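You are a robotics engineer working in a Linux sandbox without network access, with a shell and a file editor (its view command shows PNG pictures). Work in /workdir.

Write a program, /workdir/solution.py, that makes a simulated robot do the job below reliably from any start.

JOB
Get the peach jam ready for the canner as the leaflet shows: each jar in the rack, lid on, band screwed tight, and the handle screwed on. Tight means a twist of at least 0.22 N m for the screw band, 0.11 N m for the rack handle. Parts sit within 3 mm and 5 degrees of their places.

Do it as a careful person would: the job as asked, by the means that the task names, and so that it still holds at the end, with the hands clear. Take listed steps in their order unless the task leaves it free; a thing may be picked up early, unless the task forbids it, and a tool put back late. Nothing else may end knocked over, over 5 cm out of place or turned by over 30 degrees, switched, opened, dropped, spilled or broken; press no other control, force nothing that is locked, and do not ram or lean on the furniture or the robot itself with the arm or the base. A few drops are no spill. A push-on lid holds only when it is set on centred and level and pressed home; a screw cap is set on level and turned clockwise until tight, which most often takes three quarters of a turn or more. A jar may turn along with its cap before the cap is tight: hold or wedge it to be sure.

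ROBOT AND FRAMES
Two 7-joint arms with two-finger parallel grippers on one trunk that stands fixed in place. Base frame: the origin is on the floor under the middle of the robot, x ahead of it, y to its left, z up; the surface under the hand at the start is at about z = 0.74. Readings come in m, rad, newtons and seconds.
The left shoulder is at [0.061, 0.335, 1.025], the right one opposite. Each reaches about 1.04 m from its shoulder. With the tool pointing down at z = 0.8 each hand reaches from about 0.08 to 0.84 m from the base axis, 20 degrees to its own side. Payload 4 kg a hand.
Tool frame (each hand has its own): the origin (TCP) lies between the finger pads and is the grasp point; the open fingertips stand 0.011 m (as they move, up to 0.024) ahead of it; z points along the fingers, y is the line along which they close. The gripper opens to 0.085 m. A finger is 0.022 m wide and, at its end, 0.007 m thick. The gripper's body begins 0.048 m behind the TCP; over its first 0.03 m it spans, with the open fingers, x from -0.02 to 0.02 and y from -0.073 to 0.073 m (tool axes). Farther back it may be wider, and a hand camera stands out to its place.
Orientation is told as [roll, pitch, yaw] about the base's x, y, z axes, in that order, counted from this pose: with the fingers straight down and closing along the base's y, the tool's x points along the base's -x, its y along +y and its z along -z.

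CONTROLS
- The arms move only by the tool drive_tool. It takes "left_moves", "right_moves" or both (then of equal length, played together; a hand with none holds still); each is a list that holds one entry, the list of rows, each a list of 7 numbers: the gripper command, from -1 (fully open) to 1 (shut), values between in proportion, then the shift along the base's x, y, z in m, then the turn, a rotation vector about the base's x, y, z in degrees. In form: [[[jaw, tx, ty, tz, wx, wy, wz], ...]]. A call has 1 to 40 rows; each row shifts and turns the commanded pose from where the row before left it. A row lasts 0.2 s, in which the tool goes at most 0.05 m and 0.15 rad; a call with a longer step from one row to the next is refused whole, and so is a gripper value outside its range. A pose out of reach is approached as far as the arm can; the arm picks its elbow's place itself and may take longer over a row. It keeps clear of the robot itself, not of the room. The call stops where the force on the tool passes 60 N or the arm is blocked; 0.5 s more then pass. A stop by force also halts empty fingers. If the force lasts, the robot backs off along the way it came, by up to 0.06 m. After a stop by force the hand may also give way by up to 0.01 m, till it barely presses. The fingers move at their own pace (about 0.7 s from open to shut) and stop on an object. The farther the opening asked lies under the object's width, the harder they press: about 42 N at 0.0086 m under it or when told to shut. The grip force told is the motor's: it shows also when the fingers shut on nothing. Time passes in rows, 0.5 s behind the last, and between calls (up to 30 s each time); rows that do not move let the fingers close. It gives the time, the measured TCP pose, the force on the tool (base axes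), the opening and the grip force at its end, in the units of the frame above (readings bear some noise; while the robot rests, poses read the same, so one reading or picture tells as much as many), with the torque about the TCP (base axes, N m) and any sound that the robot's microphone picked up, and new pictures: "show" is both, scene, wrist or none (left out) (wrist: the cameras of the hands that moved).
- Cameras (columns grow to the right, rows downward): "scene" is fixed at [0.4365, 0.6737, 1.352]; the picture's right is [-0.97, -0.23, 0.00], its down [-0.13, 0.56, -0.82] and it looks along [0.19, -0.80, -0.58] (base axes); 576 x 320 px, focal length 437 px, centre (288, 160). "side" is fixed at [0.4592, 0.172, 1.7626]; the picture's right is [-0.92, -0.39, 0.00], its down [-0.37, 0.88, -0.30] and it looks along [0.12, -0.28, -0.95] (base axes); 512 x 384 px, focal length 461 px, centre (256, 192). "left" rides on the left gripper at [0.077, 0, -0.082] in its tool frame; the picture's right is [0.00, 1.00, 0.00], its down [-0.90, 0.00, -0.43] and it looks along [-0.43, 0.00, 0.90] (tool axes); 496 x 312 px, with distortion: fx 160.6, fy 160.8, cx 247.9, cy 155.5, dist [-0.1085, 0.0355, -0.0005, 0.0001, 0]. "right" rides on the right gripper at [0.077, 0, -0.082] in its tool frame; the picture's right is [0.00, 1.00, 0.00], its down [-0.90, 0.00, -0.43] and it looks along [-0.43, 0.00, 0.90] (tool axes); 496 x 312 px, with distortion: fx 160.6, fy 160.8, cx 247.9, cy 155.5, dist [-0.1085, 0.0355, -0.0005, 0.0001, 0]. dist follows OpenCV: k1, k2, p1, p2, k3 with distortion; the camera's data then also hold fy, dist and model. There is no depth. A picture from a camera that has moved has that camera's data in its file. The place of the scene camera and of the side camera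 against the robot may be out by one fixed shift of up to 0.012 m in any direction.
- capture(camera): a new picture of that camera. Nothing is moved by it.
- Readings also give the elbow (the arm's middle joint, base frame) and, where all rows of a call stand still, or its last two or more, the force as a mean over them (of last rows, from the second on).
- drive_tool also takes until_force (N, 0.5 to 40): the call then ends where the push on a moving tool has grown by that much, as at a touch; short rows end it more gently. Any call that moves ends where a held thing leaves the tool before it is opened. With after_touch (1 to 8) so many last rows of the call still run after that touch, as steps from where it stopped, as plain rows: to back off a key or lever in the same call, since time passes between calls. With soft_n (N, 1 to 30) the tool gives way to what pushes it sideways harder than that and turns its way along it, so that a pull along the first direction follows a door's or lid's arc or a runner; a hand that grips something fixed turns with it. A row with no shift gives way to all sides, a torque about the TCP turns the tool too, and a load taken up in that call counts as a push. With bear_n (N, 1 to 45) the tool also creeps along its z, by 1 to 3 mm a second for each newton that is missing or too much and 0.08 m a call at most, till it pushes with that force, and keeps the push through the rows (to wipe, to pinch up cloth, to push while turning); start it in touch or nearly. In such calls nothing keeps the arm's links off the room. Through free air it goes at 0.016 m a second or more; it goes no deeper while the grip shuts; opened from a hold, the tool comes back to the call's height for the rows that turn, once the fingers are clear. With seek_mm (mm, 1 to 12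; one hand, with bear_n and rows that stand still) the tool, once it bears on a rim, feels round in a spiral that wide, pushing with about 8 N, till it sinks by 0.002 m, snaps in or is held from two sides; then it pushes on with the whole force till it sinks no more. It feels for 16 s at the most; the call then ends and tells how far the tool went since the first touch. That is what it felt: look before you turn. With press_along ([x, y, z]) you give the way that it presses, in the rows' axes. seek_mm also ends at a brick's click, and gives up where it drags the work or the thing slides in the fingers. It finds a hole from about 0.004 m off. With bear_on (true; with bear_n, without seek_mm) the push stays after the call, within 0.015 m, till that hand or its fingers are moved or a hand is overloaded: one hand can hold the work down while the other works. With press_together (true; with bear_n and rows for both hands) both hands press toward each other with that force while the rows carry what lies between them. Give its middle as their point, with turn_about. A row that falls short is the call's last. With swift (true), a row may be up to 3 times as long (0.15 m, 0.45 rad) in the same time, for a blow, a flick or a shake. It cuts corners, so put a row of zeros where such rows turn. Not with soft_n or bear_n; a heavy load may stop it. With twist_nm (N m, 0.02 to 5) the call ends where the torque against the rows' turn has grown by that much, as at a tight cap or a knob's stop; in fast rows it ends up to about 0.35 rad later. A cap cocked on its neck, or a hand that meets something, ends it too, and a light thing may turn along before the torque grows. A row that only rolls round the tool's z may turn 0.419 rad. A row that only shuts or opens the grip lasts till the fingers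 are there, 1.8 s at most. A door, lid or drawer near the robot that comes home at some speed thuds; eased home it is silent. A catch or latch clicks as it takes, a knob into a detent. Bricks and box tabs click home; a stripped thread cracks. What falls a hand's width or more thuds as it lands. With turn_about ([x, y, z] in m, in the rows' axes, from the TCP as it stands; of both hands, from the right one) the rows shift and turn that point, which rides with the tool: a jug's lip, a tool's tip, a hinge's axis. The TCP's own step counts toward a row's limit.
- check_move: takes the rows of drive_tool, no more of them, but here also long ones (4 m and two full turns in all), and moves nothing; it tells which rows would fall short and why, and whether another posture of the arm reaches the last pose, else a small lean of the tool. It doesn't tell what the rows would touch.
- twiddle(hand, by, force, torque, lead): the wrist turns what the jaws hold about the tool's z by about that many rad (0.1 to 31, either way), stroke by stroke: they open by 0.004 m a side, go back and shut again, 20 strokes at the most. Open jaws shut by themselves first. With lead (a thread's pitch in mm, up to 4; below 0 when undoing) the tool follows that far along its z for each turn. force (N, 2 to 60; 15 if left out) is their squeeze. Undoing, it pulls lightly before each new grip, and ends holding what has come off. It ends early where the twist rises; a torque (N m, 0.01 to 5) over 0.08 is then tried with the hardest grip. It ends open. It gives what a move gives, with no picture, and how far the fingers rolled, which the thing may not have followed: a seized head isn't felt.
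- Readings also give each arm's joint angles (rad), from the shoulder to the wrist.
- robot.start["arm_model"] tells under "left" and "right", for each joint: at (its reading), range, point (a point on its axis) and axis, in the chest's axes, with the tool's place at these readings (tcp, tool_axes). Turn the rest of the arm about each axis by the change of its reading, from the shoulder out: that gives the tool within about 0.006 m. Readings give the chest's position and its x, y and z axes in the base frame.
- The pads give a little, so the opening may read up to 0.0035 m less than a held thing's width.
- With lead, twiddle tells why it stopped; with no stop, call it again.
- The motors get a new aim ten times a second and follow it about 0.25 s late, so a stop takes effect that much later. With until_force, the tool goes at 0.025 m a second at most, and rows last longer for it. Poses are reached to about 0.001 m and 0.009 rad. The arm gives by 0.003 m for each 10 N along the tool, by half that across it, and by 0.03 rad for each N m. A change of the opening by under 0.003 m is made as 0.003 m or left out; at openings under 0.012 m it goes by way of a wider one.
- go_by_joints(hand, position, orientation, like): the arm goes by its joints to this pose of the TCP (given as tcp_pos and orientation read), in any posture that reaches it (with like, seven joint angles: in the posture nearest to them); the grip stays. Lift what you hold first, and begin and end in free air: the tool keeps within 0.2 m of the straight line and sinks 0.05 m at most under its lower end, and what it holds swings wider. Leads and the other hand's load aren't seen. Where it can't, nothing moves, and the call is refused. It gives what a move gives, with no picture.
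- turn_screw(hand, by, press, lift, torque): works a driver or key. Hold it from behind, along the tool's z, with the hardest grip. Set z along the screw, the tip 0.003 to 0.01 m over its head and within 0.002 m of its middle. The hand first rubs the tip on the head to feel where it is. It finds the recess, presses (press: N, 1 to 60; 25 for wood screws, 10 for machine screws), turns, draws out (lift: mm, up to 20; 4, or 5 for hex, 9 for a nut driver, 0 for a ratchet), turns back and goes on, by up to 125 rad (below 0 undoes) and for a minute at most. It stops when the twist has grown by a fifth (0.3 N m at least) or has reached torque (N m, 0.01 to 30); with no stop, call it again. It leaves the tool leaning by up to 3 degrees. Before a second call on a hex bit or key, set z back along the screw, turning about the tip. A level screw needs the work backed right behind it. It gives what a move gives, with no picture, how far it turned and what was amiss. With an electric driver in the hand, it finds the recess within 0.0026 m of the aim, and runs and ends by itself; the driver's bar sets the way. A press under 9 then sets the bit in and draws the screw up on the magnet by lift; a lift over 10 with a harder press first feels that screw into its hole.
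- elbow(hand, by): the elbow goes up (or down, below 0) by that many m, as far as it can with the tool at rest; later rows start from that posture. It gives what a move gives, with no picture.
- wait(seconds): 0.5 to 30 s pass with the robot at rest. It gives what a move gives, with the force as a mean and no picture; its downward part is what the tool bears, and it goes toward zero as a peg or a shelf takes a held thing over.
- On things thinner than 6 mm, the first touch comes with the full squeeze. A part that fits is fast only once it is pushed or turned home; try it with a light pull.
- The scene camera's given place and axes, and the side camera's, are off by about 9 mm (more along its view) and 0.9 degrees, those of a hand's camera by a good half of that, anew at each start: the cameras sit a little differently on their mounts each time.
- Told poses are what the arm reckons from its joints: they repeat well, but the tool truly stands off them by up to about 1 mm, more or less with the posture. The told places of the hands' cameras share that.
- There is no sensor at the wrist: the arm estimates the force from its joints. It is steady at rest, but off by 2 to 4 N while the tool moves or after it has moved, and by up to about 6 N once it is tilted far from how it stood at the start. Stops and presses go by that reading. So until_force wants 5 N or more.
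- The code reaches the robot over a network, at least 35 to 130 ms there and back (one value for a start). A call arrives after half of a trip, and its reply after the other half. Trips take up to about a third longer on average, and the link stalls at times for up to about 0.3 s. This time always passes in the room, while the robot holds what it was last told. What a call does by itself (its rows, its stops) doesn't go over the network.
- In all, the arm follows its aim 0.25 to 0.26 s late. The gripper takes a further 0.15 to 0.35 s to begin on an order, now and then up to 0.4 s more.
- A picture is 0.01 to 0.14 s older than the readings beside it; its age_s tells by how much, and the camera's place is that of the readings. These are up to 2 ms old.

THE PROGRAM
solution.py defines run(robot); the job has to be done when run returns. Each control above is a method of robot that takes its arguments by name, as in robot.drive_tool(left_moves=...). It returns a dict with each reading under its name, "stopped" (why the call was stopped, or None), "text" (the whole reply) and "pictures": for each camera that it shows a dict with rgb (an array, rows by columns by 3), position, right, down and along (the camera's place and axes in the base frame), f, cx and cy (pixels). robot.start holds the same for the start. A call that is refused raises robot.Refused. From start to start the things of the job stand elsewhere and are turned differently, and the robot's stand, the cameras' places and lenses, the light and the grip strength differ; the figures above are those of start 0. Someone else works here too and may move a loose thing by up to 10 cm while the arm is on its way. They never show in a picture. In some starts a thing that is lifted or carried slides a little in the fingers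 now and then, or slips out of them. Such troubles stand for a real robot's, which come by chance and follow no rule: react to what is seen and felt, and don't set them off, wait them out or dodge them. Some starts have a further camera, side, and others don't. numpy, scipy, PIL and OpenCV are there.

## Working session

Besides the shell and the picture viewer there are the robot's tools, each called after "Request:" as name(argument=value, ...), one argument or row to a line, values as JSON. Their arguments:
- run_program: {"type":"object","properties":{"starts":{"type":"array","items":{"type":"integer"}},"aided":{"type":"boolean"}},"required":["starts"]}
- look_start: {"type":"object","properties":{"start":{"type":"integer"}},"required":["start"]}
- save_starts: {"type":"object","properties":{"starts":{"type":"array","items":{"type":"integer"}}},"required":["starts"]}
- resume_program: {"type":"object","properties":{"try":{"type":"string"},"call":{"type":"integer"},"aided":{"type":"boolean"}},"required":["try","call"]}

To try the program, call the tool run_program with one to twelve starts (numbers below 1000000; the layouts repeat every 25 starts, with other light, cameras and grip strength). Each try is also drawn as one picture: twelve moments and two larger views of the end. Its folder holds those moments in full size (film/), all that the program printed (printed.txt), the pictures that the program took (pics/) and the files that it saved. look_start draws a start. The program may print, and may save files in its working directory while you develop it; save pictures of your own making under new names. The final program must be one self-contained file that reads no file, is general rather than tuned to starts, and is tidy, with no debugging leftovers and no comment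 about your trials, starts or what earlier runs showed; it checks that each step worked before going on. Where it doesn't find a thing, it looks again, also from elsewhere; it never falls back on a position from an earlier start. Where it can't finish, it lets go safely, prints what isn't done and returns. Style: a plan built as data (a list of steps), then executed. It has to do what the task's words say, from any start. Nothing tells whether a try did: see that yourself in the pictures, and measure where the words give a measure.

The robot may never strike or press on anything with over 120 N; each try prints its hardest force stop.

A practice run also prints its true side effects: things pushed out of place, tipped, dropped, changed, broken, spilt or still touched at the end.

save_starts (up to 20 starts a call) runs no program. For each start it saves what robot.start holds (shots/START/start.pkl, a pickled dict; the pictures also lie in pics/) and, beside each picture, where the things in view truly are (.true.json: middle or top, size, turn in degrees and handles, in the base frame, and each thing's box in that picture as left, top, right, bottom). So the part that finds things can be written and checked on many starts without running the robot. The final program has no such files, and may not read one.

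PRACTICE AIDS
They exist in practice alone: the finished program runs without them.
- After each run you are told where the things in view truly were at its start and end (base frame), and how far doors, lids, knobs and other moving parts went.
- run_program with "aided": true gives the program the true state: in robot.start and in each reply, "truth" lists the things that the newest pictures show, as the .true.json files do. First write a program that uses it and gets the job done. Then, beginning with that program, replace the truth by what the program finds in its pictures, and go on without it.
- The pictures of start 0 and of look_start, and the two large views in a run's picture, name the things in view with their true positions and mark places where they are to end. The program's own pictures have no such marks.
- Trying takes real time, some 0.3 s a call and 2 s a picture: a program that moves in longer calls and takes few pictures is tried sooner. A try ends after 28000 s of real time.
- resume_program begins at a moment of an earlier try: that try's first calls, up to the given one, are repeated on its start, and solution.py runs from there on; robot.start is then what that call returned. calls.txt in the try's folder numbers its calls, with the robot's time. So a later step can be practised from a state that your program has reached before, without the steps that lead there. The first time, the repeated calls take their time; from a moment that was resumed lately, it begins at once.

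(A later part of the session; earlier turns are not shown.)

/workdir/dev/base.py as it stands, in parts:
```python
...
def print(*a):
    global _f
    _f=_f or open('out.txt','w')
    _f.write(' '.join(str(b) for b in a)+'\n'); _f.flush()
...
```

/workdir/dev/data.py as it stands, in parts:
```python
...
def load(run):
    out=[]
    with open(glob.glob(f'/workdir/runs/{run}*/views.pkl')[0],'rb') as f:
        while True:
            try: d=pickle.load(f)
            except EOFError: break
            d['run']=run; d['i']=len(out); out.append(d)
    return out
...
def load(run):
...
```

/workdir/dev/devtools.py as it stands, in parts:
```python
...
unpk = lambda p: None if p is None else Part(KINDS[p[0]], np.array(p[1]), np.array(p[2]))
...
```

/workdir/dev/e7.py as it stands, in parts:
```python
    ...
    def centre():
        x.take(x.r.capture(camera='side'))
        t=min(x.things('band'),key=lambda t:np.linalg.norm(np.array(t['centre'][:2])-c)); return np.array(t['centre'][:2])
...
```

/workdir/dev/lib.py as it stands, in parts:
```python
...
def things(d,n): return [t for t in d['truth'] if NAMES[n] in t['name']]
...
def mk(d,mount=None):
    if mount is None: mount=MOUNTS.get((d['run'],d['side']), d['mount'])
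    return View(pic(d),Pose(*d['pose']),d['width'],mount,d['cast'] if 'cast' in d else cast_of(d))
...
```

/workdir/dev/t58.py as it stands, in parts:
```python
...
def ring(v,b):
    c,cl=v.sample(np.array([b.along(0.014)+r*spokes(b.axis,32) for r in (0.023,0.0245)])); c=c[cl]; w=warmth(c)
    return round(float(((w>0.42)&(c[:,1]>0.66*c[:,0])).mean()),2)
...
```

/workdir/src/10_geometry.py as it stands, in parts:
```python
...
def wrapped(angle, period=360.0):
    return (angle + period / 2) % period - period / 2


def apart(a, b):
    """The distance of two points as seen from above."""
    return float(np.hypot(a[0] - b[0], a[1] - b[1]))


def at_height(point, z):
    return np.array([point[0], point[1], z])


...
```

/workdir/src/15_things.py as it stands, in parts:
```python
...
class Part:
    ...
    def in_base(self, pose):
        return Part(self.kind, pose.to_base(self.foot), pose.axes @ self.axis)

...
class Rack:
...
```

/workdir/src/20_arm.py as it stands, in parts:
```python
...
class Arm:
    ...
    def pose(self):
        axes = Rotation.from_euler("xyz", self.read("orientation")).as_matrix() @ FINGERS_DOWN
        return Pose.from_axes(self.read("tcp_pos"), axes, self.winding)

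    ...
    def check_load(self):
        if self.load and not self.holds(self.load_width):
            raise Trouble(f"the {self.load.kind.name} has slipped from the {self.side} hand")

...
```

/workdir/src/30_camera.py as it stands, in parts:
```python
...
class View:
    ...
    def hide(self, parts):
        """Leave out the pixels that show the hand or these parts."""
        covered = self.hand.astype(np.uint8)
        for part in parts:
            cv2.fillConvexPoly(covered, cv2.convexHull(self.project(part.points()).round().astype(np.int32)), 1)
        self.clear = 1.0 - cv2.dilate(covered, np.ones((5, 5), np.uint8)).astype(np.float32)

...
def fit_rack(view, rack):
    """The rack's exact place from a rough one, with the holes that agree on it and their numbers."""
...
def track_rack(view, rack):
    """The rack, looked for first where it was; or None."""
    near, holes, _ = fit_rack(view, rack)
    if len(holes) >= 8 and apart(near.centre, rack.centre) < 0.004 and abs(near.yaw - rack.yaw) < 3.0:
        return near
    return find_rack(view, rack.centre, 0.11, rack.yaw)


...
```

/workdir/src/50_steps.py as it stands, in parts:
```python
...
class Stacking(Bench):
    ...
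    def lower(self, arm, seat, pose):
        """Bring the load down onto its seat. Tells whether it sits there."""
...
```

View /workdir/v/a.png

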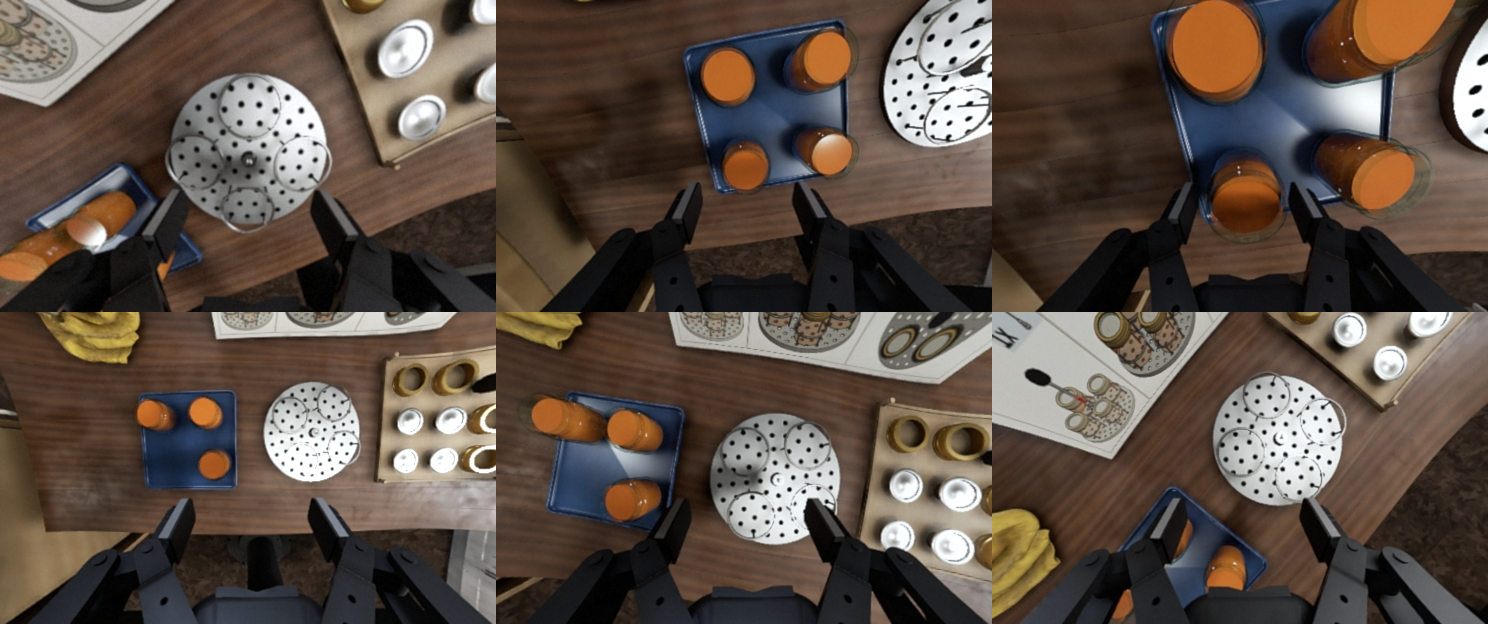

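```bash
cd /workdir && cp solution.py /tmp/final45.py && cat > solution.py <<'EOF'
def show(tag, r):
    print(tag, r.get('time_s'), r.get('left_tcp_pos'), r.get('left_width'), [l for l in r.get('text','').split('\n') if 'sound' in l.lower() or 'hear' in l.lower()],
          [[round(x,3) for x in t.get('centre', t.get('middle'))] for t in r.get('truth', []) if 'jam jar' in str(t.get('name', t))])
def run(robot):
    print(robot.start.get('text','')[:900])
    show('start', robot.start)
    for k in range(6):
        show('cap', robot.capture(camera='scene'))
        show('wait', robot.wait(seconds=0.5))
EOF
```

```text
(no output)
```

Request:
resume_program(
  try="045_start217",
  call=66,
  aided=true,
)

```text
start 217: the program ran to its end; ended at 134 s after 12 calls; force stops 0; side effects: cr jar2 broken; spilled 78 ml or g; something was spilt; picture: runs/046_start217/film.png
truly, at the start (base frame, m): small canning rack middle [0.706, -0.042, 0.757], turned -78.0 degrees; little peach jam jar middle [0.7, 0.243, 0.775], turned -90.0 degrees; flat canning lid middle [0.616, -0.237, 0.763], turned -89.0 degrees; little peach jam jar middle [0.7, 0.152, 0.775], turned -90.0 degrees; flat canning lid middle [0.617, -0.315, 0.763], turned -89.0 degrees; little peach jam jar middle [0.609, 0.243, 0.775], turned -90.0 degrees; flat canning lid middle [0.694, -0.236, 0.763], turned -89.0 degrees; little peach jam jar middle [0.609, 0.152, 0.775], turned -90.0 degrees; flat canning lid middle [0.695, -0.314, 0.763], turned -89.0 degrees; screw band middle [0.618, -0.393, 0.755], turned -89.0 degrees; screw band middle [0.696, -0.392, 0.755], turned -89.0 degrees; screw band middle [0.772, -0.235, 0.755], turned -89.0 degrees; screw band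 middle [0.773, -0.313, 0.755], turned -89.0 degrees; rack handle middle [0.759, -0.409, 0.758], turned -86.0 degrees; lid drying board middle [0.695, -0.314, 0.753], turned -89.0 degrees; blue enamel jar tray middle [0.655, 0.198, 0.745], turned -90.0 degrees
truly, at the end (base frame, m): small canning rack middle [0.67, -0.046, 0.757], turned -74.0 degrees; little peach jam jar middle [0.7, 0.243, 0.775], turned -90.0 degrees; flat canning lid middle [0.616, -0.237, 0.763], turned -89.0 degrees; little peach jam jar middle [0.7, 0.152, 0.775], turned -90.0 degrees; flat canning lid middle [0.617, -0.315, 0.763], turned -89.0 degrees; little peach jam jar middle [31.353, 11.319, -60.003], turned 2.0 degrees; flat canning lid middle [0.694, -0.236, 0.763], turned -89.0 degrees; little peach jam jar middle [0.613, 0.14, 0.775], turned -97.0 degrees; flat canning lid middle [0.695, -0.314, 0.763], turned -89.0 degrees; screw band middle [0.618, -0.393, 0.755], turned -89.0 degrees; screw band middle [0.696, -0.392, 0.755], turned -89.0 degrees; screw band middle [0.772, -0.235, 0.755], turned -89.0 degrees; screw band middle [0.773, -0.313, 0.755], turned -89.0 degrees; rack handle middle [0.759, -0.409, 0.758], turned -86.0 degrees; blue enamel jar tray middle [0.655, 0.198, 0.745], turned -90.0 degrees; canning leaflet middle [0.952, -0.067, 0.873], turned -88.0 degrees
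, 0.8852]
left_orientation: [0.0, 0.157, 2.967]
left_wrist_force: [0.4, -0.6, 0.2]
left_torque: [0.17, 0.09, 0.02]
left_width: 0.0365
left_finger_force: 0.1
left_joint angles: [0.621, 0.796, 0.318, 1.222, -0.223, 1.005, -0.131]
left_elbow: [0.309, 0.1591, 1.3181]
right_tcp_pos: [0.4702, -0.4804, 0.9599]
right_orientation: [0.002, 0.003, -2.97]
right_wrist_force: [-0.2, 0.9, -0.1]
right_torque: [-0.25, 0.09, 0.02]
right_width: 0.0853
right_finger_force: 0.0
right_joint angles: [0.037, 0.41, 0.555, 1.686, -0.237, 1.11, 0.757]
right_elbow: [0.2312, -0.3299, 1.4091]
left joints allow a turn about the tool's z of: [3.84, -3.316]
chest position: [0.0, 0.0001, 1.0248]
chest axes: [[1.0, -0.0001, 0.0], [0.0001, 1.0, 0.0], [0.0, 0.0, 1.0]]
stopped in row 8 (left hand): the held thing left the tool; the commanded pose is now the measured one
start 127.5 [0.6301, 0.0605, 0.8852] 0.0365 [] [[0.7, 0.243, 0.775], [0.7, 0.152, 0.775], [0.565, 0.057, 0.77], [0.613, 0.14, 0.775]]
cap None None None [] [[0.7, 0.243, 0.775], [0.7, 0.152, 0.775], [0.556, 0.057, 0.769], [0.613, 0.14, 0.775]]
wait 128.6 [0.6299, 0.0606, 0.8852] 0.0365 ['heard: crash'] [[0.7, 0.243, 0.775], [0.7, 0.152, 0.775], [31.353, 11.319, -60.003], [0.613, 0.14, 0.775]]
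cap None None None [] [[0.7, 0.243, 0.775], [0.7, 0.152, 0.775], [31.353, 11.319, -60.003], [0.613, 0.14, 0.775]]
wait 129.7 [0.6299, 0.0606, 0.8852] 0.0365 [] [[0.7, 0.243, 0.775], [0.7, 0.152, 0.775], [31.353, 11.319, -60.003], [0.613, 0.14, 0.775]]
cap None None None [] [[0.7, 0.243, 0.775], [0.7, 0.152, 0.775], [31.353, 11.319, -60.003], [0.613, 0.14, 0.775]]
wait 130.8 [0.6299, 0.0606, 0.8852] 0.0365 [] [[0.7, 0.243, 0.775], [0.7, 0.152, 0.775], [31.353, 11.319, -60.003], [0.613, 0.14, 0.775]]
cap None None None [] [[0.7, 0.243, 0.775], [0.7, 0.152, 0.775], [31.353, 11.319, -60.003], [0.613, 0.14, 0.775]]
wait 131.9 [0.6299, 0.0606, 0.8852] 0.0365 [] [[0.7, 0.243, 0.775], [0.7, 0.152, 0.775], [31.353, 11.319, -60.003], [0.613, 0.14, 0.775]]
cap None None None [] [[0.7, 0.243, 0.775], [0.7, 0.152, 0.775], [31.353, 11.319, -60.003], [0.613, 0.14, 0.775]]
wait 133.0 [0.6299, 0.0606, 0.8852] 0.0365 [] [[0.7, 0.243, 0.775], [0.7, 0.152, 0.775], [31.353, 11.319, -60.003], [0.613, 0.14, 0.775]]
cap None None None [] [[0.7, 0.243, 0.775], [0.7, 0.152, 0.775], [31.353, 11.319, -60.003], [0.613, 0.14, 0.775]]
wait 134.1 [0.6299, 0.0606, 0.8852] 0.0365 [] [[0.7, 0.243, 0.775], [0.7, 0.152, 0.775], [31.353, 11.319, -60.003], [0.613, 0.14, 0.775]]
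```

```bash
cd /workdir && cp /tmp/final45.py solution.py && ls runs | wc -l; grep -il "slipped" runs/*/printed.txt | while read f; do echo "$(dirname $f | xargs basename): $(grep -o "the [a-z]* has slipped" $f | awk '{print $2}' | tr '\n' ' ') | $(tail -1 $f | cut -c1-50)"; done | tail -70; ls runs | sed 's/_.*//' | uniq -c | tr '\n' ' '
```

```text
130
027_start5: handle  | Not done: tighten the near right band; tighten the
027_start8: band band  | The jars are ready for the canner.
029_start1: jar jar  | The jars are ready for the canner.
029_start5: jar  | The jars are ready for the canner.
032_start102: handle  | The jars are ready for the canner.
032_start111: handle  | Trouble in 'screw the handle on': the handle is no
032_start113: jar  | The jars are ready for the canner.
032_start131: handle  | The jars are ready for the canner.
033_start131: handle  | The jars are ready for the canner.
034_start42: jar  | The jars are ready for the canner.
035_start158: handle  | The jars are ready for the canner.
035_start162: jar jar  | Trouble in 'set the near right jar in its place': 
037_start162: jar  | Not done: set the near right jar in the rack.
039_start201: handle handle handle  | The jars are ready for the canner.
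039_start203: jar handle  | The jars are ready for the canner.
045_start217: jar  | Not done: set the near right jar in the rack; set 
      1 003       1 004       1 005       1 006       1 007       1 008       1 009       1 010       1 011       1 012       1 013       1 014       1 015       1 016       1 017       1 018       1 019       1 020       1 021       1 022       6 023       6 024       1 025       1 026      12 027       1 028       8 029       1 030       1 031      12 032       8 033      10 034       6 035       4 036       3 037       4 038      10 039       1 040       1 041       1 042       1 043       1 044      10 045       1 046 
```

```bash
cd /workdir && cat dev/devtools.py dev/devhooks.py; cat dev/resume.py; cat dev/brief.sh; ls dev
```

```text
# ---- development only ----
import pickle, sys, time, traceback, base64
np.set_printoptions(precision=4, suppress=True, linewidth=200)
_out = open('out.txt', 'w')
def log(*a):
    _out.write(' '.join(str(b) for b in a) + '\n'); _out.flush()
def mm(v): return '[' + ' '.join('%.1f' % (x * 1e3) for x in np.atleast_1d(v)) + ']'
def show(arm, tag=''):
    p = arm.pose; L = arm.link.readings
    log(tag, arm.side, 't', L['time_s'], p.point, p.angles.round(1), 'F', arm.read('wrist_force'), 'T', arm.read('torque'), 'w', arm.width, L[arm.side + '_finger_force'], 'j', arm.read('joint angles').round(1))
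KINDS = {k.name: k for k in (JAR, LID, BAND, HANDLE, STUD)}
NAMES = {'jar': 'jam jar', 'lid': 'flat canning lid', 'band': 'screw band', 'handle': 'rack handle', 'rack': 'canning rack', 'stud': 'canning rack'}
pk = lambda p: None if p is None else (p.kind.name, p.foot.copy(), p.axis.copy())
unpk = lambda p: None if p is None else Part(KINDS[p[0]], np.array(p[1]), np.array(p[2]))
def dump_state(job):
    s = job.scene; f = lambda o: None if o is None else tuple(vars(o).values())
    return dict(rack=f(s.rack), board=f(s.board), leaflet=f(s.leaflet), loose=[pk(p) for p in s.loose], stacks=[[pk(p) for p in t] for t in s.stacks], mounted=[pk(p) for p in s.mounted], stands=s.stands,
                arms=[(a.opening, a.mount, a.cast) for a in (job.left, job.right)])
def restore_state(job, d):
    s = job.scene; f = lambda c, o: None if o is None else c(*o)
    s.rack, s.board, s.leaflet = f(Rack, d['rack']), f(Board, d['board']), f(Box, d['leaflet'])
    s.loose = [unpk(p) for p in d['loose']]; s.stacks = [[unpk(p) for p in t] for t in d['stacks']]; s.mounted = [unpk(p) for p in d['mounted']]
    for a, (o, m, *c) in zip((job.left, job.right), d['arms']): a.opening, a.mount, a.cast = o, m, (c or [0.0])[0]
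    s.stands = d.get('stands') or []
    job.surveyed = s.board is not None
    for a in (job.left, job.right): a.winding = a.sign * (MIDDLE_YAW - np.degrees(a.read('joint angles')[6]))


# ---- development hooks ----
STEP = ['']; CALLS = [0]; JOB = [None]; RESUME = None; STOP_AT = None; SKIP = (); MAX_TROUBLES = 8; TROUBLES = [0]
def _dev_look(self, arm):
    rep = self.link.call('capture', camera=arm.side)
    pic = rep['pictures'][arm.side]
    view = View(pic, arm.pose, arm.width, arm.mount, arm.cast)
    view.truth = rep.get('truth') or []; view.i = _dev_look.n; _dev_look.n += 1
    f = sys._getframe(1); tags = []
    while f and len(tags) < 4: tags.append(f.f_code.co_name); f = f.f_back
    with open('views.pkl', 'ab') as out:
        pickle.dump(dict(side=arm.side, tag='<'.join(tags), step=STEP[0], pic={**pic, 'rgb': cv2.imencode('.png', pic['rgb'])[1]}, pose=(view.pose.point, *view.pose.angles.tolist()), width=arm.width,
                         mount=arm.mount, cast=arm.cast, load=pk(arm.load), truth=view.truth, t=self.link.readings['time_s'], call=CALLS[0], state=dump_state(self)), out)
    return view
_dev_look.n = 0
Bench.look = _dev_look
_call = Link.call
def _dev_call(self, control, **a):
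    rep = _call(self, control, **a); CALLS[0] += 1
    for l in rep['text'].split('\n'):
        if any(w in l for w in ('sound', 'thud', 'crack', 'click', 'short', 'left the', 'leaves', 'blocked', 'rolled', 'first touch')) or (l.startswith('stopped') and 'changed by as much' not in l): log('   !', CALLS[0], l[:150])
    if control == 'twiddle' and 'fingers rolled' not in rep:
        log('KEYS', list(rep)); rep['fingers rolled'] = 8.0
    return rep
Link.call = _dev_call
def _near(T, name, place):
    T = [t for t in T if NAMES[name] in t['name']]
    return min(T, key=lambda t: np.linalg.norm(np.array(t['centre']) - place)) if T else None
def _err(view, part):
    t = _near(view.truth, part.kind.name, part.along(part.kind.height / 2))
    return '' if t is None else 'err ' + mm(part.along(part.kind.height / 2) - t['centre']) + ' lean %.0f/%s' % (part.lean, t['tilt'])
def _wrap_measure(name):
    f = globals()[name]
    def g(view, part, *a, **k):
        before = unpk(pk(part)); seen = f(view, part, *a, **k)
        fit = '%.2f' % fit_upright(view, seen or part)[1] if name in ('measure', 'measure_freely') and part.lean < 20 else ''
        log('    ', name, sys._getframe(1).f_code.co_name, '#%d' % view.i, part.kind.name, fit, ('shift ' + mm(seen.foot - before.foot) + ' ' + _err(view, seen)) if seen else 'NONE, prior ' + _err(view, before))
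        return seen
    globals()[name] = g
for _n in ('measure', 'measure_freely', 'locate_handle'): _wrap_measure(_n)
_track = track_rack
def track_rack(view, rack):
    r = _track(view, rack); t = _near(view.truth, 'rack', rack.centre)
    if r is None or apart(r.centre, rack.centre) > 0.0015 or t and apart(r.centre, t['centre']) > 0.0015:
        log('     rack', '#%d' % view.i, 'NONE' if r is None else 'shift ' + mm((r.centre - rack.centre)[:2]) + ' %.1f' % (r.yaw - rack.yaw) + (' err ' + mm((r.centre - t['centre'])[:2]) if t else ''))
    return r
_feel = Arm.feel
def _dev_feel(self, goal, *a, **k):
    short = _feel(self, goal, *a, **k); who = sys._getframe(1).f_code.co_name
    if who != 'reach_round' or abs(short) > 0.0012: log('     feel', who, 'short', mm(short), self.side, self.pose.angles.round(), 'F', self.read('wrist_force'), 'w', self.width)
    return short
Arm.feel = _dev_feel
def dev_truth(arm, place):
    T = arm.link.call('capture', camera=arm.side).get('truth') or [] if AIDED[0] else []
    b, j, r = _near(T, 'band', place), _near(T, 'jar', place), _near(T, 'rack', place)
    return '' if not (b and j) else 'band %s tilt %s jar %s %s rel %s rack %s' % (b['centre'], b['tilt'], j['centre'], j['yaw'], (b['yaw'] - j['yaw']) % 360, r and r['yaw'])
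_twist = Banding.twist
def _dev_twist(self, turner, holder, centre, needed):
    trace = []; d = turner.drive
    def drive(*a, **k):
        r = d(*a, **k); trace.append((holder.twist_about(centre), holder.pose.yaw / ARM_GIVE)); return r
    turner.drive = drive
    try: tight = _twist(self, turner, holder, centre, needed)
    finally: del turner.drive
    T = trace[0] - np.array(trace[1:])
    log('     twist', round(tight, 2), T[:, 0].round(2), T[:, 1].round(2), 'fN', turner.read('finger_force'), dev_truth(turner, centre).split('] ')[-1])
    return tight
Banding.twist = _dev_twist
_exact = Arm.go_exactly
def _dev_exact(self, goal):
    errs = []; g = self.go
    def go(*a): g(*a); errs.append(mm(self.pose.point - goal.point) + '%.1f' % np.abs(self.pose.angles - goal.angles).max())
    self.go = go
    try: _exact(self, goal)
    finally:
        del self.go
        if len(errs) > 3: log('     exact', sys._getframe(1).f_code.co_name, self.side, *errs, 'j', self.read('joint angles').round(1))
Arm.go_exactly = _dev_exact
def _wrap_method(cls, name, text):
    f = getattr(cls, name)
    def g(self, *a, **k):
        r = f(self, *a, **k); t = text(self, r, *a)
        if t: log('    ', name, t)
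        return r
    setattr(cls, name, g)
_wrap_method(Banding, 'plan_tightening', lambda s, r, slot: '%s %s %s' % (r[0].side, r[1].angles, r[2].angles))
_wrap_method(Banding, 'plan_strokes', lambda s, r, slot: '%s %s' % (r[0].side, r[1:]))
_wrap_method(Banding, 'see_band', lambda s, r, arm, band, pose: 'z %.3f' % band.top[2])
_wrap_method(Bench, 'survey', lambda s, r: 'board %s leaflet %s missing %s ' % (s.scene.board and s.scene.board.centre, bool(s.scene.leaflet), [s.scene.missing(k) for k in (JAR, LID, BAND, HANDLE)]) + ' '.join(p.kind.name[0] + mm(p.foot[:2]) for p in s.scene.loose))
_wrap_method(Bench, 'note_neighbours', lambda s, r, v, p: ' '.join('STRAY ' + p.kind.name + mm(p.foot) for p in s.scene.strays))
_wrap_method(Stacking, 'take', lambda s, r, arm, p, w: '%s %s %s w %s' % (arm.side, mm(p.foot), arm.pose.angles.round(), arm.width))
_wrap_method(Stacking, 'lower', lambda s, r, arm, seat, pose: ('%s off %s F %s' % (r, mm((arm.pose.point - pose.point) @ spin(pose.yaw)), arm.read('wrist_force'))) if arm.load.kind is BAND or not r else '')
_wrap_method(Banding, 'reseat', lambda s, r, slot: dev_truth(s.arms_at_hand()[0], s.scene.stacks[slot][-1].foot))
_wrap_method(Stacking, 'review', lambda s, r, slot: '%s %s' % ([p.kind.name for p in s.scene.stacks[slot]], [p.kind.name + mm(p.foot) for p in s.scene.loose if apart(p.foot, s.scene.rack.centre) < 0.1]))
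_wrap_method(Job, 'turn_knob', lambda s, r, arm: '%s %s' % (r, [(t['name'][-6:], t['centre'], t['yaw']) for t in (s.link.call('capture', camera=arm.side).get('truth') or []) if 'rack' in t['name']]))
AIDED = [False]
_make_plan = make_plan
def make_plan(job):
    plan = _make_plan(job); JOB[0] = job; AIDED[0] = bool(job.link.readings.get('truth'))
    for k, step in enumerate(plan): step.number = k
    if RESUME:
        CALLS[0], number, state = pickle.loads(base64.b64decode(RESUME)); restore_state(job, state); plan = plan[number:]
    def traced(step, action):
        def g(*a):
            try: return action(*a)
            except Trouble as trouble: dev_trouble(job, trouble); raise
        return g
    for step in plan: step.action = traced(step, step.action)
    job.recover = traced(None, job.recover)
    return [s for s in plan if (STOP_AT is None or s.number < STOP_AT) and s.number not in SKIP]
def dev_trouble(job, trouble):
    log('TROUBLE call', CALLS[0], trouble, [(f.name, f.lineno) for f in traceback.extract_tb(trouble.__traceback__) if not f.name.startswith(('g', '_dev'))])
    for arm in (job.left, job.right):
        if apart(arm.pose.point, arm.home.point) > 0.02: show(arm, '    ')
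    TROUBLES[0] += 1
    if TROUBLES[0] >= MAX_TROUBLES: raise SystemExit
_carry_out = carry_out
def carry_out(job, step):
    STEP[0] = '%d %s' % (step.number, step.text)
    log('==', STEP[0], 'call', CALLS[0], 't', job.link.readings['time_s'], 'cpu', round(time.process_time()))
    with open('states.pkl', 'ab') as out: pickle.dump((CALLS[0], step.number, dump_state(job)), out)
    return _carry_out(job, step)
_unfold = Bench.unfold
def _dev_unfold(self, arm):
    j = arm.read('joint angles').round(1); _unfold(self, arm)
    log('     unfold', arm.side, j, '->', arm.read('joint angles').round(1))
Bench.unfold = _dev_unfold
_press = Arm.press
def _dev_press(self, **k):
    _press(self, **k)
    if self.load and self.load.kind is HANDLE: log('     press', k, 'foot', mm(self.pose.to_base(self.load.foot) - at_height(JOB[0].scene.rack.centre, STUD_TOP)), 'F', self.read('wrist_force'), self.pose.angles.round())
Arm.press = _dev_press
"""resume.py RUN STEP [STOP_AT] : appends the saved state to solution.py and prints the call to resume at"""
import sys, pickle, base64
run, number = sys.argv[1], int(sys.argv[2])
with open(f'/workdir/runs/{run}/states.pkl','rb') as f:
    while True:
        s=pickle.load(f)
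        if s[1]==number: break
open('/workdir/solution.py','a').write('\nRESUME = %r\nSTOP_AT = %s\n'%(base64.b64encode(pickle.dumps(s)), sys.argv[3] if len(sys.argv)>3 else None))
print('call',s[0])
#!/bin/bash
# brief.sh RUN FROM_STEP TO_STEP
awk -v a=$2 -v b=$3 '/^== /{n=$2} n>=a && n<=b' /workdir/runs/$1/out.txt | cut -c1-${4:-200}
a1.py
a2.py
a3.py
a3b.py
a4.py
a5.py
a6.py
ab.sh
askew.py
base.py
brief.sh
collect.py
corr3L.npy
corr3left.npy
corr3right.npy
corrT3left.npy
corrT3right.npy
data.py
devhooks.py
devtools.py
e1.py
e2.py
e3.py
e4.py
e5.py
e6.py
e7.py
e8.py
e9.py
ed.py
fake.py
g1.py
h1.py
h2.py
h3.py
h4.py
held.pkl
lay.py
lib.py
m1.py
m2.py
mounts.pkl
off.py
resume.py
sheet.py
t0.py
t1.py
t10.py
t11.py
t12.py
t13.py
t14.py
t15.py
t16.py
t17.py
t18.py
t19.py
t2.py
t20.py
t21.py
t22.py
t23.py
t24.py
t25.py
t26.py
t27.py
t28.py
t29.py
t3.py
t30.py
t31.py
t32.py
t4.py
t40.py
t41.py
t42.py
t43.py
t44.py
t45.py
t46.py
t47.py
t48.py
t49.py
t5.py
t50.py
t51.py
t52.py
t53.py
t54.py
t55.py
t56.py
t57.py
t58.py
t6.py
t7.py
t8.py
t9.py
tb.sh
topple.py
tr.py
truthsight.py
vis.py
x1.py
x2.py
```

```bash
cd /workdir/runs && for r in 027_start5 027_start8 029_start1 029_start5 032_start102 032_start111 032_start113 032_start131 034_start42 035_start158 035_start162; do echo "## $r"; grep -A1 "TROUBLE.*slipped" $r/out.txt | cut -c1-230 | sed 's/TROUBLE call//; s/has slipped from the//' | cut -c1-200; done; cat 039_start203/printed.txt | head; cat ../src/34_toppled.py
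```

```text
## 027_start5
 470 the handle  right hand [('ready_handle', 1916), ('lay_handle_down', 1898), ('travel', 1294), ('check_load', 539)]
     right t 773.5 [ 0.6563 -0.3575  0.8191] [-150.3   -0.1    0.8] F [ 1.5  1.6 -0.7] T [-0.26  0.39  0.05] w 0.0 27.1 j [-0.2  0.9 -0.3  1.2  0.3  1.   0.4]
## 027_start8
 327 the band  right hand [('fill', 1609), ('pick', 1522), ('take', 1467), ('check_load', 539)]
     right t 514.5 [ 0.6633 -0.1384  0.8053] [-160.   -9.    0.] F [0.4 0.6 2.2] T [-0.07  0.24 -0.02] w 0.0572 0.3 j [ 0.4  0.9  0.2  1.3 -0.2  0.8  0.2]
--
 410 the band  right hand [('fill', 1609), ('pick', 1522), ('take', 1467), ('check_load', 539)]
     right t 680.8 [ 0.6897 -0.0748  0.8059] [-140.2  -17.1    0.4] F [-1.7  0.4  0.3] T [-0.04 -0.2   0.1 ] w 0.0568 0.0 j [ 0.3  0.9 -0.   1.3 -0.1  0.7  0.5]
## 029_start1
 90 the jar  left hand [('fill', 1655), ('set_down', 1616), ('see_seat', 1570), ('look_from', 1345), ('travel', 1312), ('check_load', 542)]
     left t 156.3 [0.5487 0.2972 0.8353] [150.3  -8.8   0.2] F [-0.1 -0.1  0.8] T [-0.04  0.02 -0.13] w 0.0361 0.1 j [ 0.2  0.6  0.3  1.8 -0.4  0.7  0.9]
--
 123 the jar  left hand [('fill', 1655), ('set_down', 1616), ('see_seat', 1570), ('look_from', 1345), ('travel', 1312), ('check_load', 542)]
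     left t 218.9 [0.5475 0.2948 0.8357] [170.3  -9.2   0. ] F [-0.1 -1.3 -0.3] T [0.16 0.01 0.05] w 0.0361 0.0 j [ 0.3  0.6  0.3  1.8 -0.4  0.6  0.4]
## 029_start5
 127 the jar  left hand [('fill', 1655), ('set_down', 1616), ('see_seat', 1570), ('look_from', 1345), ('travel', 1312), ('check_load', 542)]
     left t 202.5 [0.5687 0.0947 0.8861] [210.   -0.2  -0.3] F [-2.   1.7  1.4] T [-0.01 -0.24  0.04] w 0.036 0.0 j [ 0.8  0.8  0.6  1.3 -0.4  1.2 -0.6]
## 032_start102
 476 the handle  right hand [('ready_handle', 2009), ('lay_handle_down', 1991), ('travel', 1318), ('check_load', 543)]
     right t 752.1 [ 0.8153 -0.2781  0.8098] [-210.6  -12.3    0. ] F [2.2 0.2 1.7] T [-0.24  0.2  -0.18] w 0.0 23.7 j [ 0.2  1.2  0.4  0.5 -0.2  1.2 -0.6]
## 032_start111
 484 the handle  right hand [('ready_handle', 2009), ('lay_handle_down', 1991), ('travel', 1318), ('check_load', 543)]
     right t 778.2 [ 0.5895 -0.1797  0.8135] [-270.    -0.4    2.8] F [-0.4  0.6  1.6] T [-0.05  0.   -0.08] w 0.0088 0.0 j [ 0.7  1.   0.8  1.4 -0.7  1.2 -1.3]
## 032_start113
 117 the jar  left hand [('fill', 1673), ('pick', 1577), ('take', 1516), ('check_load', 543)]
     left t 186.8 [0.6902 0.2949 0.8303] [139.7   0.1   0. ] F [ 0.   0.5 -0.5] T [-0.28  0.23 -0.08] w 0.036 0.1 j [ 0.1  1.   0.2  1.  -0.2  1.2  0.8]
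## 032_start131
 499 the handle  right hand [('ready_handle', 2009), ('lay_handle_down', 1991), ('travel', 1318), ('check_load', 543)]
     right t 788.7 [ 0.5877 -0.3297  0.8143] [-270.    -0.2    2.8] F [-0.3 -2.  -0.3] T [ 0.13 -0.09  0.25] w 0.0143 15.9 j [ 0.2  0.8  0.3  1.5 -0.3  1.  -1.3]
## 034_start42
 67 the jar  left hand [('fill', 1664), ('set_down', 1627), ('see_seat', 1575), ('look_from', 1340), ('travel', 1307), ('check_load', 546)]
     left t 138.0 [0.6108 0.2033 0.8861] [169.7  -8.9  -0.1] F [ 1.4  1.9 -0.7] T [-0.4   0.1   0.02] w 0.0364 0.1 j [ 0.4  0.6  0.3  1.5 -0.2  0.9  0.1]
## 035_start158
 642 the handle  right hand [('screw_handle', 2078), ('mount_handle', 2033), ('take_handle', 1999), ('take', 1515), ('check_load', 546)]
     right t 1043.6 [ 0.5642 -0.2282  0.8127] [-180.1  -36.5   -0.1] F [ 0.3 -2.1  0.6] T [ 0.44 -0.04  0.26] w 0.0 23.4 j [ 0.6  0.7  0.4  2.2  0.2 -0.3 -0.5]
## 035_start162
 87 the jar  left hand [('fill', 1673), ('pick', 1576), ('take', 1515), ('check_load', 546)]
     left t 157.7 [0.5551 0.1543 0.8297] [190.4  -8.9  -0.2] F [ 1.8 -0.6  0.9] T [-0.04  0.24 -0.06] w 0.0365 0.1 j [ 0.7  0.7  0.5  1.7 -0.4  0.7 -0.2]
--
 172 the jar  left hand [('fill', 1673), ('set_down', 1636), ('see_seat', 1584), ('look_from', 1343), ('travel', 1310), ('check_load', 546)]
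     left t 284.8 [0.6248 0.1877 0.8882] [140.2  -0.2  -0.1] F [ 0.7 -0.7  0.3] T [ 0.01  0.07 -0.03] w 0.036 0.0 j [ 0.4  0.8  0.2  1.2 -0.2  1.2  0.6]
Trouble in 'set the far right jar in the rack': the jar has slipped from the left hand.
Trouble in 'lay the handle ready': the handle has slipped from the right hand.
The jars are ready for the canner.


# ---------------------------------------------------------------------------
# Seeing a jar that has toppled
# ---------------------------------------------------------------------------

JAM_CIRCLES = ((0.0209, 0.0075), (0.0211, 0.0414), (0.017, 0.0521))    # radius, height over the jar's foot
JAM_FRINGE = 1.8    # pixels by which the jam's rounded, blurred outline stands out from these circles
JAM_RISE = 0.002 * UP    # the outline seems this much higher than it is
JAR_MIDDLE = 0.03
COMPASS = spokes(UP, 36)[:, :2]


def is_orange(colours, least_warmth):
    return (warmth(colours) > least_warmth) & (colours[..., 0] > 1.3 * colours[..., 1]) & (colours[..., 0] > 40.0)


def see_jam(view, scene):
    """Places on the table where a jar's worth of jam shows."""
    plan = Plan(view, view.middle(TABLE + JAR_MIDDLE), 0.32, 0.003)
    peaks = plan.peaks(plan.blurred(is_orange(plan.rgb, 0.92) & plan.clear, 0.012), 0.6, 0.03)
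    return [place for place, _ in peaks if scene.is_open_table(place, margin=-Rack.RADIUS)]


def jam_extents(view, place):
    """How far the jam round a place reaches in each direction of the picture; nan where its edge is hidden."""
    near = view.project(np.array([place + radius * spokes(UP, 12) for radius in (0.006, 0.013)])).astype(np.float32)
    colours, clear = view.at_pixels(near)
    if (is_orange(colours, 0.92) & clear).mean() < 0.4:
        return np.full(len(COMPASS), np.nan)
    deep = view.rgb @ [1.0, 0.0, -1.0] > 0.5 * np.percentile(colours @ [1.0, 0.0, -1.0], 75)
    jam = (deep & is_orange(view.rgb, 0.6) & (view.clear > 0.0)).astype(np.uint8)
    labels = cv2.connectedComponents(cv2.morphologyEx(jam, cv2.MORPH_OPEN, np.ones((3, 3), np.uint8)))[1]
    hits = cv2.remap(labels.astype(np.float32), near, None, cv2.INTER_NEAREST)
    pixels = np.argwhere(np.isin(labels, hits[hits > 0.0]))
    if not len(pixels):
        return np.full(len(COMPASS), np.nan)
    reaches = pixels[:, ::-1] @ COMPASS.T
    free = cv2.erode(view.clear, np.ones((5, 5), np.uint8), borderValue=0.0)[tuple(pixels[reaches.argmax(axis=0)].T)]
    return np.where(free > 0.0, reaches.max(axis=0), np.nan)


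def fit_toppled(views, place):
    """The jar near a place, however it lies, from the outlines of its jam in several views; or None."""
    def jar_at(x):
        axis = np.sin(np.radians(x[4])) * heading(x[3]) + np.cos(np.radians(x[4])) * UP
        return Part(JAR, x[:3] - axis * JAR_MIDDLE, axis)

    def misses(x):
        jar = jar_at(x)
        points = np.vstack([jar.along(height) + radius * spokes(jar.axis, 48) for radius, height in JAM_CIRCLES])
        reaches = np.concatenate([(view.project(points + JAM_RISE) @ COMPASS.T).max(axis=0) for view in views])
        return np.append((reaches + x[5] - extents)[shown], x[5] - JAM_FRINGE)

    extents = np.concatenate([jam_extents(view, place) for view in views])
    shown = np.isfinite(extents)
    if shown.sum() < 1.5 * len(COMPASS):
        return None
    fits = [least_squares(misses, [*place, direction, lean, JAM_FRINGE], loss="cauchy", f_scale=0.7,
                          x_scale=[0.001, 0.001, 0.001, 3.0, 3.0, 0.5], ftol=1e-4)
            for direction, lean in product(range(0, 360, 45), (35.0, 85.0))]
    best = min(fits, key=lambda fit: fit.cost + 1e6 * (jar_at(fit.x).lean > 135.0))
    return jar_at(best.x) if np.median(np.abs(best.fun)) < 1.0 else None


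def see_toppled_jars(views, scene):
    """The jars that show in these views besides the known ones, each with how plainly it shows."""
    places = []
    for view in scene.without_jars(views) if scene.missing(JAR) else ():
        places += [place for place in see_jam(view, scene) if all(apart(place, other) > 0.02 for other in places)]
    return [(jar, 0.7) for jar in (fit_toppled(views, place) for place in places) if jar]
```

```bash
cd /workdir && sed -n '/^def track_rack/,/^def fit_mount/p' src/30_camera.py; sed -n '/^def fit_rack/,/^def track_rack/p' src/30_camera.py | head -70; cat dev/t30.py | head -50; ls runs/*/views.pkl | sed 's/runs.//; s/.views.pkl//' | tr '\n' ' '
```

```text
def track_rack(view, rack):
    """The rack, looked for first where it was; or None."""
    near, holes, _ = fit_rack(view, rack)
    if len(holes) >= 8 and apart(near.centre, rack.centre) < 0.004 and abs(near.yaw - rack.yaw) < 3.0:
        return near
    return find_rack(view, rack.centre, 0.11, rack.yaw)


def fit_mount(views, rack):
def fit_rack(view, rack):
    """The rack's exact place from a rough one, with the holes that agree on it and their numbers."""
    holes = see_holes(view, rack.centre) @ [1.0, 1j, 0.0]
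    pattern = Rack(np.zeros(3), 0.0).holes() @ [1.0, 1j, 0.0]
    centre, turn = complex(*rack.centre[:2]), np.exp(1j * np.radians(rack.yaw))
    for within in (0.006, 0.004, 0.0025, 0.002):
        gaps = np.abs(holes[:, None] - (centre + turn * pattern))
        near = gaps.min(axis=1) < within
        if near.sum() < 5:
            return rack, [], []
        seen, numbers = holes[near], gaps.argmin(axis=1)[near]
        turn, centre = np.linalg.lstsq(np.vander(pattern[numbers], 2), seen, rcond=None)[0]
    turn /= abs(turn)
    centre = (seen - turn * pattern[numbers]).mean()
    yaw = rack.yaw + wrapped(np.angle(turn, deg=True) - rack.yaw)
    centre, *holes = [np.array([place.real, place.imag, RACK_FLOOR]) for place in (centre, *seen)]
    return Rack(centre, yaw), np.array(holes), numbers


def find_rack(view, around, reach, near_yaw=0.0):
    """The rack, by the pattern of its holes, within reach of a place; or None."""
    plan = Plan(view, at_height(around, RACK_FLOOR), reach + Rack.RADIUS, 0.0015)
    dark = darkness(plan)
    spots = np.minimum(plan.blurred(dark, 0.0025) - plan.blurred(dark, 0.005), 0.15)
    guesses = plan.best((yaw, correlate(spots, plan.stencil(Rack(np.zeros(3), yaw).holes())))
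                        for yaw in near_yaw + np.arange(-45.0, 45.0, 2.5))
    fits = [fit_rack(view, Rack(centre, yaw)) for _, centre, yaw in guesses[:3]]
    rack, holes, _ = max(fits, key=lambda fit: len(fit[1]))
    return rack if len(holes) >= 12 else None


def track_rack(view, rack):
from lib import *
for _f in sorted(glob.glob('/workdir/src/[45]*.py')): exec(compile(open(_f).read(), _f, 'exec'))
src=open('/workdir/dev/devtools.py').read().replace("_out = open('out.txt', 'w')","").replace("def log(","def _log(")
exec(src)
class R: start={s+'_'+k:v for s,g in (('left',1),('right',-1)) for k,v in (('joint angles',[0.]*7),('tcp_pos',[.47,.48*g,.96]),('orientation',[0,0,2.967*g]),('width',.085))}
def job_at(d):
    j=Job(R()); restore_state(j,d['state']); return j
if __name__=='__main__':
  for run in ['029_start5','029_start16','029_start19','029_start15','029_start12','027_start4','027_start20']:
    for d in [d for d in load(run) if d['tag'].startswith('see_held_handle')][::2]:
        j=job_at(d); arm=j.right if d['side']=='right' else j.left; h=held(d)
        out=[]
        for yaw in arm.yaws:
            p=h.upright_at(at_height(j.scene.rack.centre,HANDLE.seat),yaw)
            if arm.overreach(p)==0 and abs(arm.wrist_angle(p))<160: out.append('%d:%.0f/%.0f'%(yaw,1e3*min(clearance(p.raised(u),HANDLE.opening,j.scene.solids(),0.012) for u in (0,.02,.045)),arm.wrist_bend(p)))
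        print(run,d['i'],round(p.tilt),' '.join(out))
  for p,j6 in ((Pose(np.array([0.47,-0.48,0.96]),-170),1.1),(Pose(np.array([0.5907,-0.0069,0.93]),-223.1,52.9),2.04),(Pose(np.array([0.7157,0.1832,0.8884]),-150,-30),0.9),(Pose(np.array([0.5678,-0.1123,0.8321]),-264,44),0.9)):
    print(j.right.wrist_bend(p),np.degrees(j6))
020_start10 021_start10 022_start10 023_start1 023_start13 023_start2 023_start20 023_start22 023_start7 024_start0 024_start1 024_start13 024_start2 024_start22 024_start3 027_start11 027_start12 027_start14 027_start16 027_start17 027_start20 027_start21 027_start4 027_start5 027_start6 027_start8 027_start9 029_start1 029_start11 029_start12 029_start15 029_start16 029_start18 029_start19 029_start5 030_start5 031_start5 032_start102 032_start103 032_start107 032_start110 032_start111 032_start113 032_start125 032_start131 032_start145 032_start147 032_start23 032_start24 033_start0 033_start102 033_start107 033_start111 033_start131 033_start16 033_start20 033_start23 034_start111 034_start131 034_start27 034_start32 034_start34 034_start35 034_start42 034_start45 034_start48 034_start75 035_start153 035_start154 035_start155 035_start158 035_start162 035_start164 036_start153 036_start155 036_start162 036_start164 037_start153 037_start162 037_start164 038_start178 038_start180 038_start187 038_start189 041_start207 042_start207 043_start207 044_start207 
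```

```bash
cd /workdir/dev && cat > t60.py <<'EOF'
from t30 import *
from multiprocessing import Pool
rng=np.random.default_rng(0)
def one(run):
    out=[]; last=None; seat=None
    for d in load(run):
        if not d['load'] or d['load'][0]!='jar': continue
        tag=d['tag'].split('<')
        if 'see_seat' in tag: kind='lookout'
        elif tag[0]=='line_up': kind='over'
        else: continue
        T=things(d,'canning rack')
        if not T: continue
        v=mk(d,d['mount']); v.hide([unpk(d['load']).in_base(v.pose)])
        r0=Rack(*d['state']['rack']); slot=min(range(4),key=lambda s:apart(r0.ring(s),v.pose.point))
        t=np.array(T[0]['centre']); ty=r0.yaw+wrapped(T[0]['yaw']-r0.yaw,90.)
        tr=Rack(at_height(t,r0.centre[2]),ty)
        r=track_rack(v,Rack(r0.centre+[*rng.normal(0,0.001,2),0],r0.yaw+rng.normal(0,0.7)))
        n=len(fit_rack(v,r)[1]) if r else 0
        out.append((kind,d['step'].split()[3]+d['step'].split()[4],n,apart(r.ring(slot),tr.ring(slot))*1e3 if r else np.nan))
    return out
runs=[r.split('/')[2] for r in sorted(glob.glob('../runs/03[2345]_*/views.pkl'))]
with Pool(2) as P: R=sum(P.map(one,runs),[])
for k in ('lookout','over'):
  for s in sorted({r[1] for r in R}):
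    A=np.array([r[2:] for r in R if r[0]==k and r[1]==s])
    if len(A): print(k,s,len(A),'holes min/med',A[:,0].min(),np.median(A[:,0]),'none',np.isnan(A[:,1]).sum(),'err med/max %.1f %.1f'%(np.nanmedian(A[:,1]),np.nanmax(A[:,1])))
EOF
timeout 560 python3 t60.py
```

```text
multiprocessing.pool.RemoteTraceback: 
"""
Traceback (most recent call last):
  File "/workdir/dev/t60.py", line 12, in one
    T=things(d,'canning rack')
  File "/workdir/dev/lib.py", line 7, in things
    def things(d,n): return [t for t in d['truth'] if NAMES[n] in t['name']]
                                                      ~~~~~^^^
KeyError: 'canning rack'
"""

The above exception was the direct cause of the following exception:

Traceback (most recent call last):
  File "/workdir/dev/t60.py", line 23, in <module>
    with Pool(2) as P: R=sum(P.map(one,runs),[])
                             ~~~~~^^^^^^^^^^
KeyError: 'canning rack'
```

```bash
cd /workdir/dev && sed -i "s/things(d,'canning rack')/things(d,'rack')/" t60.py && timeout 560 python3 t60.py
```

```text
lookout farleft 36 holes min/med 27.0 42.0 none 0 err med/max 0.7 1.8
lookout farright 36 holes min/med 21.0 26.5 none 0 err med/max 0.6 2.2
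lookout nearleft 36 holes min/med 27.0 31.0 none 0 err med/max 0.8 2.0
lookout nearright 35 holes min/med 19.0 27.0 none 0 err med/max 0.7 2.0
over farleft 38 holes min/med 12.0 26.0 none 0 err med/max 0.8 2.0
over farright 39 holes min/med 0.0 0.0 none 26 err med/max 0.9 2.0
over nearleft 37 holes min/med 9.0 27.0 none 0 err med/max 0.7 2.1
over nearright 36 holes min/med 0.0 12.0 none 8 err med/max 0.8 1.7
```

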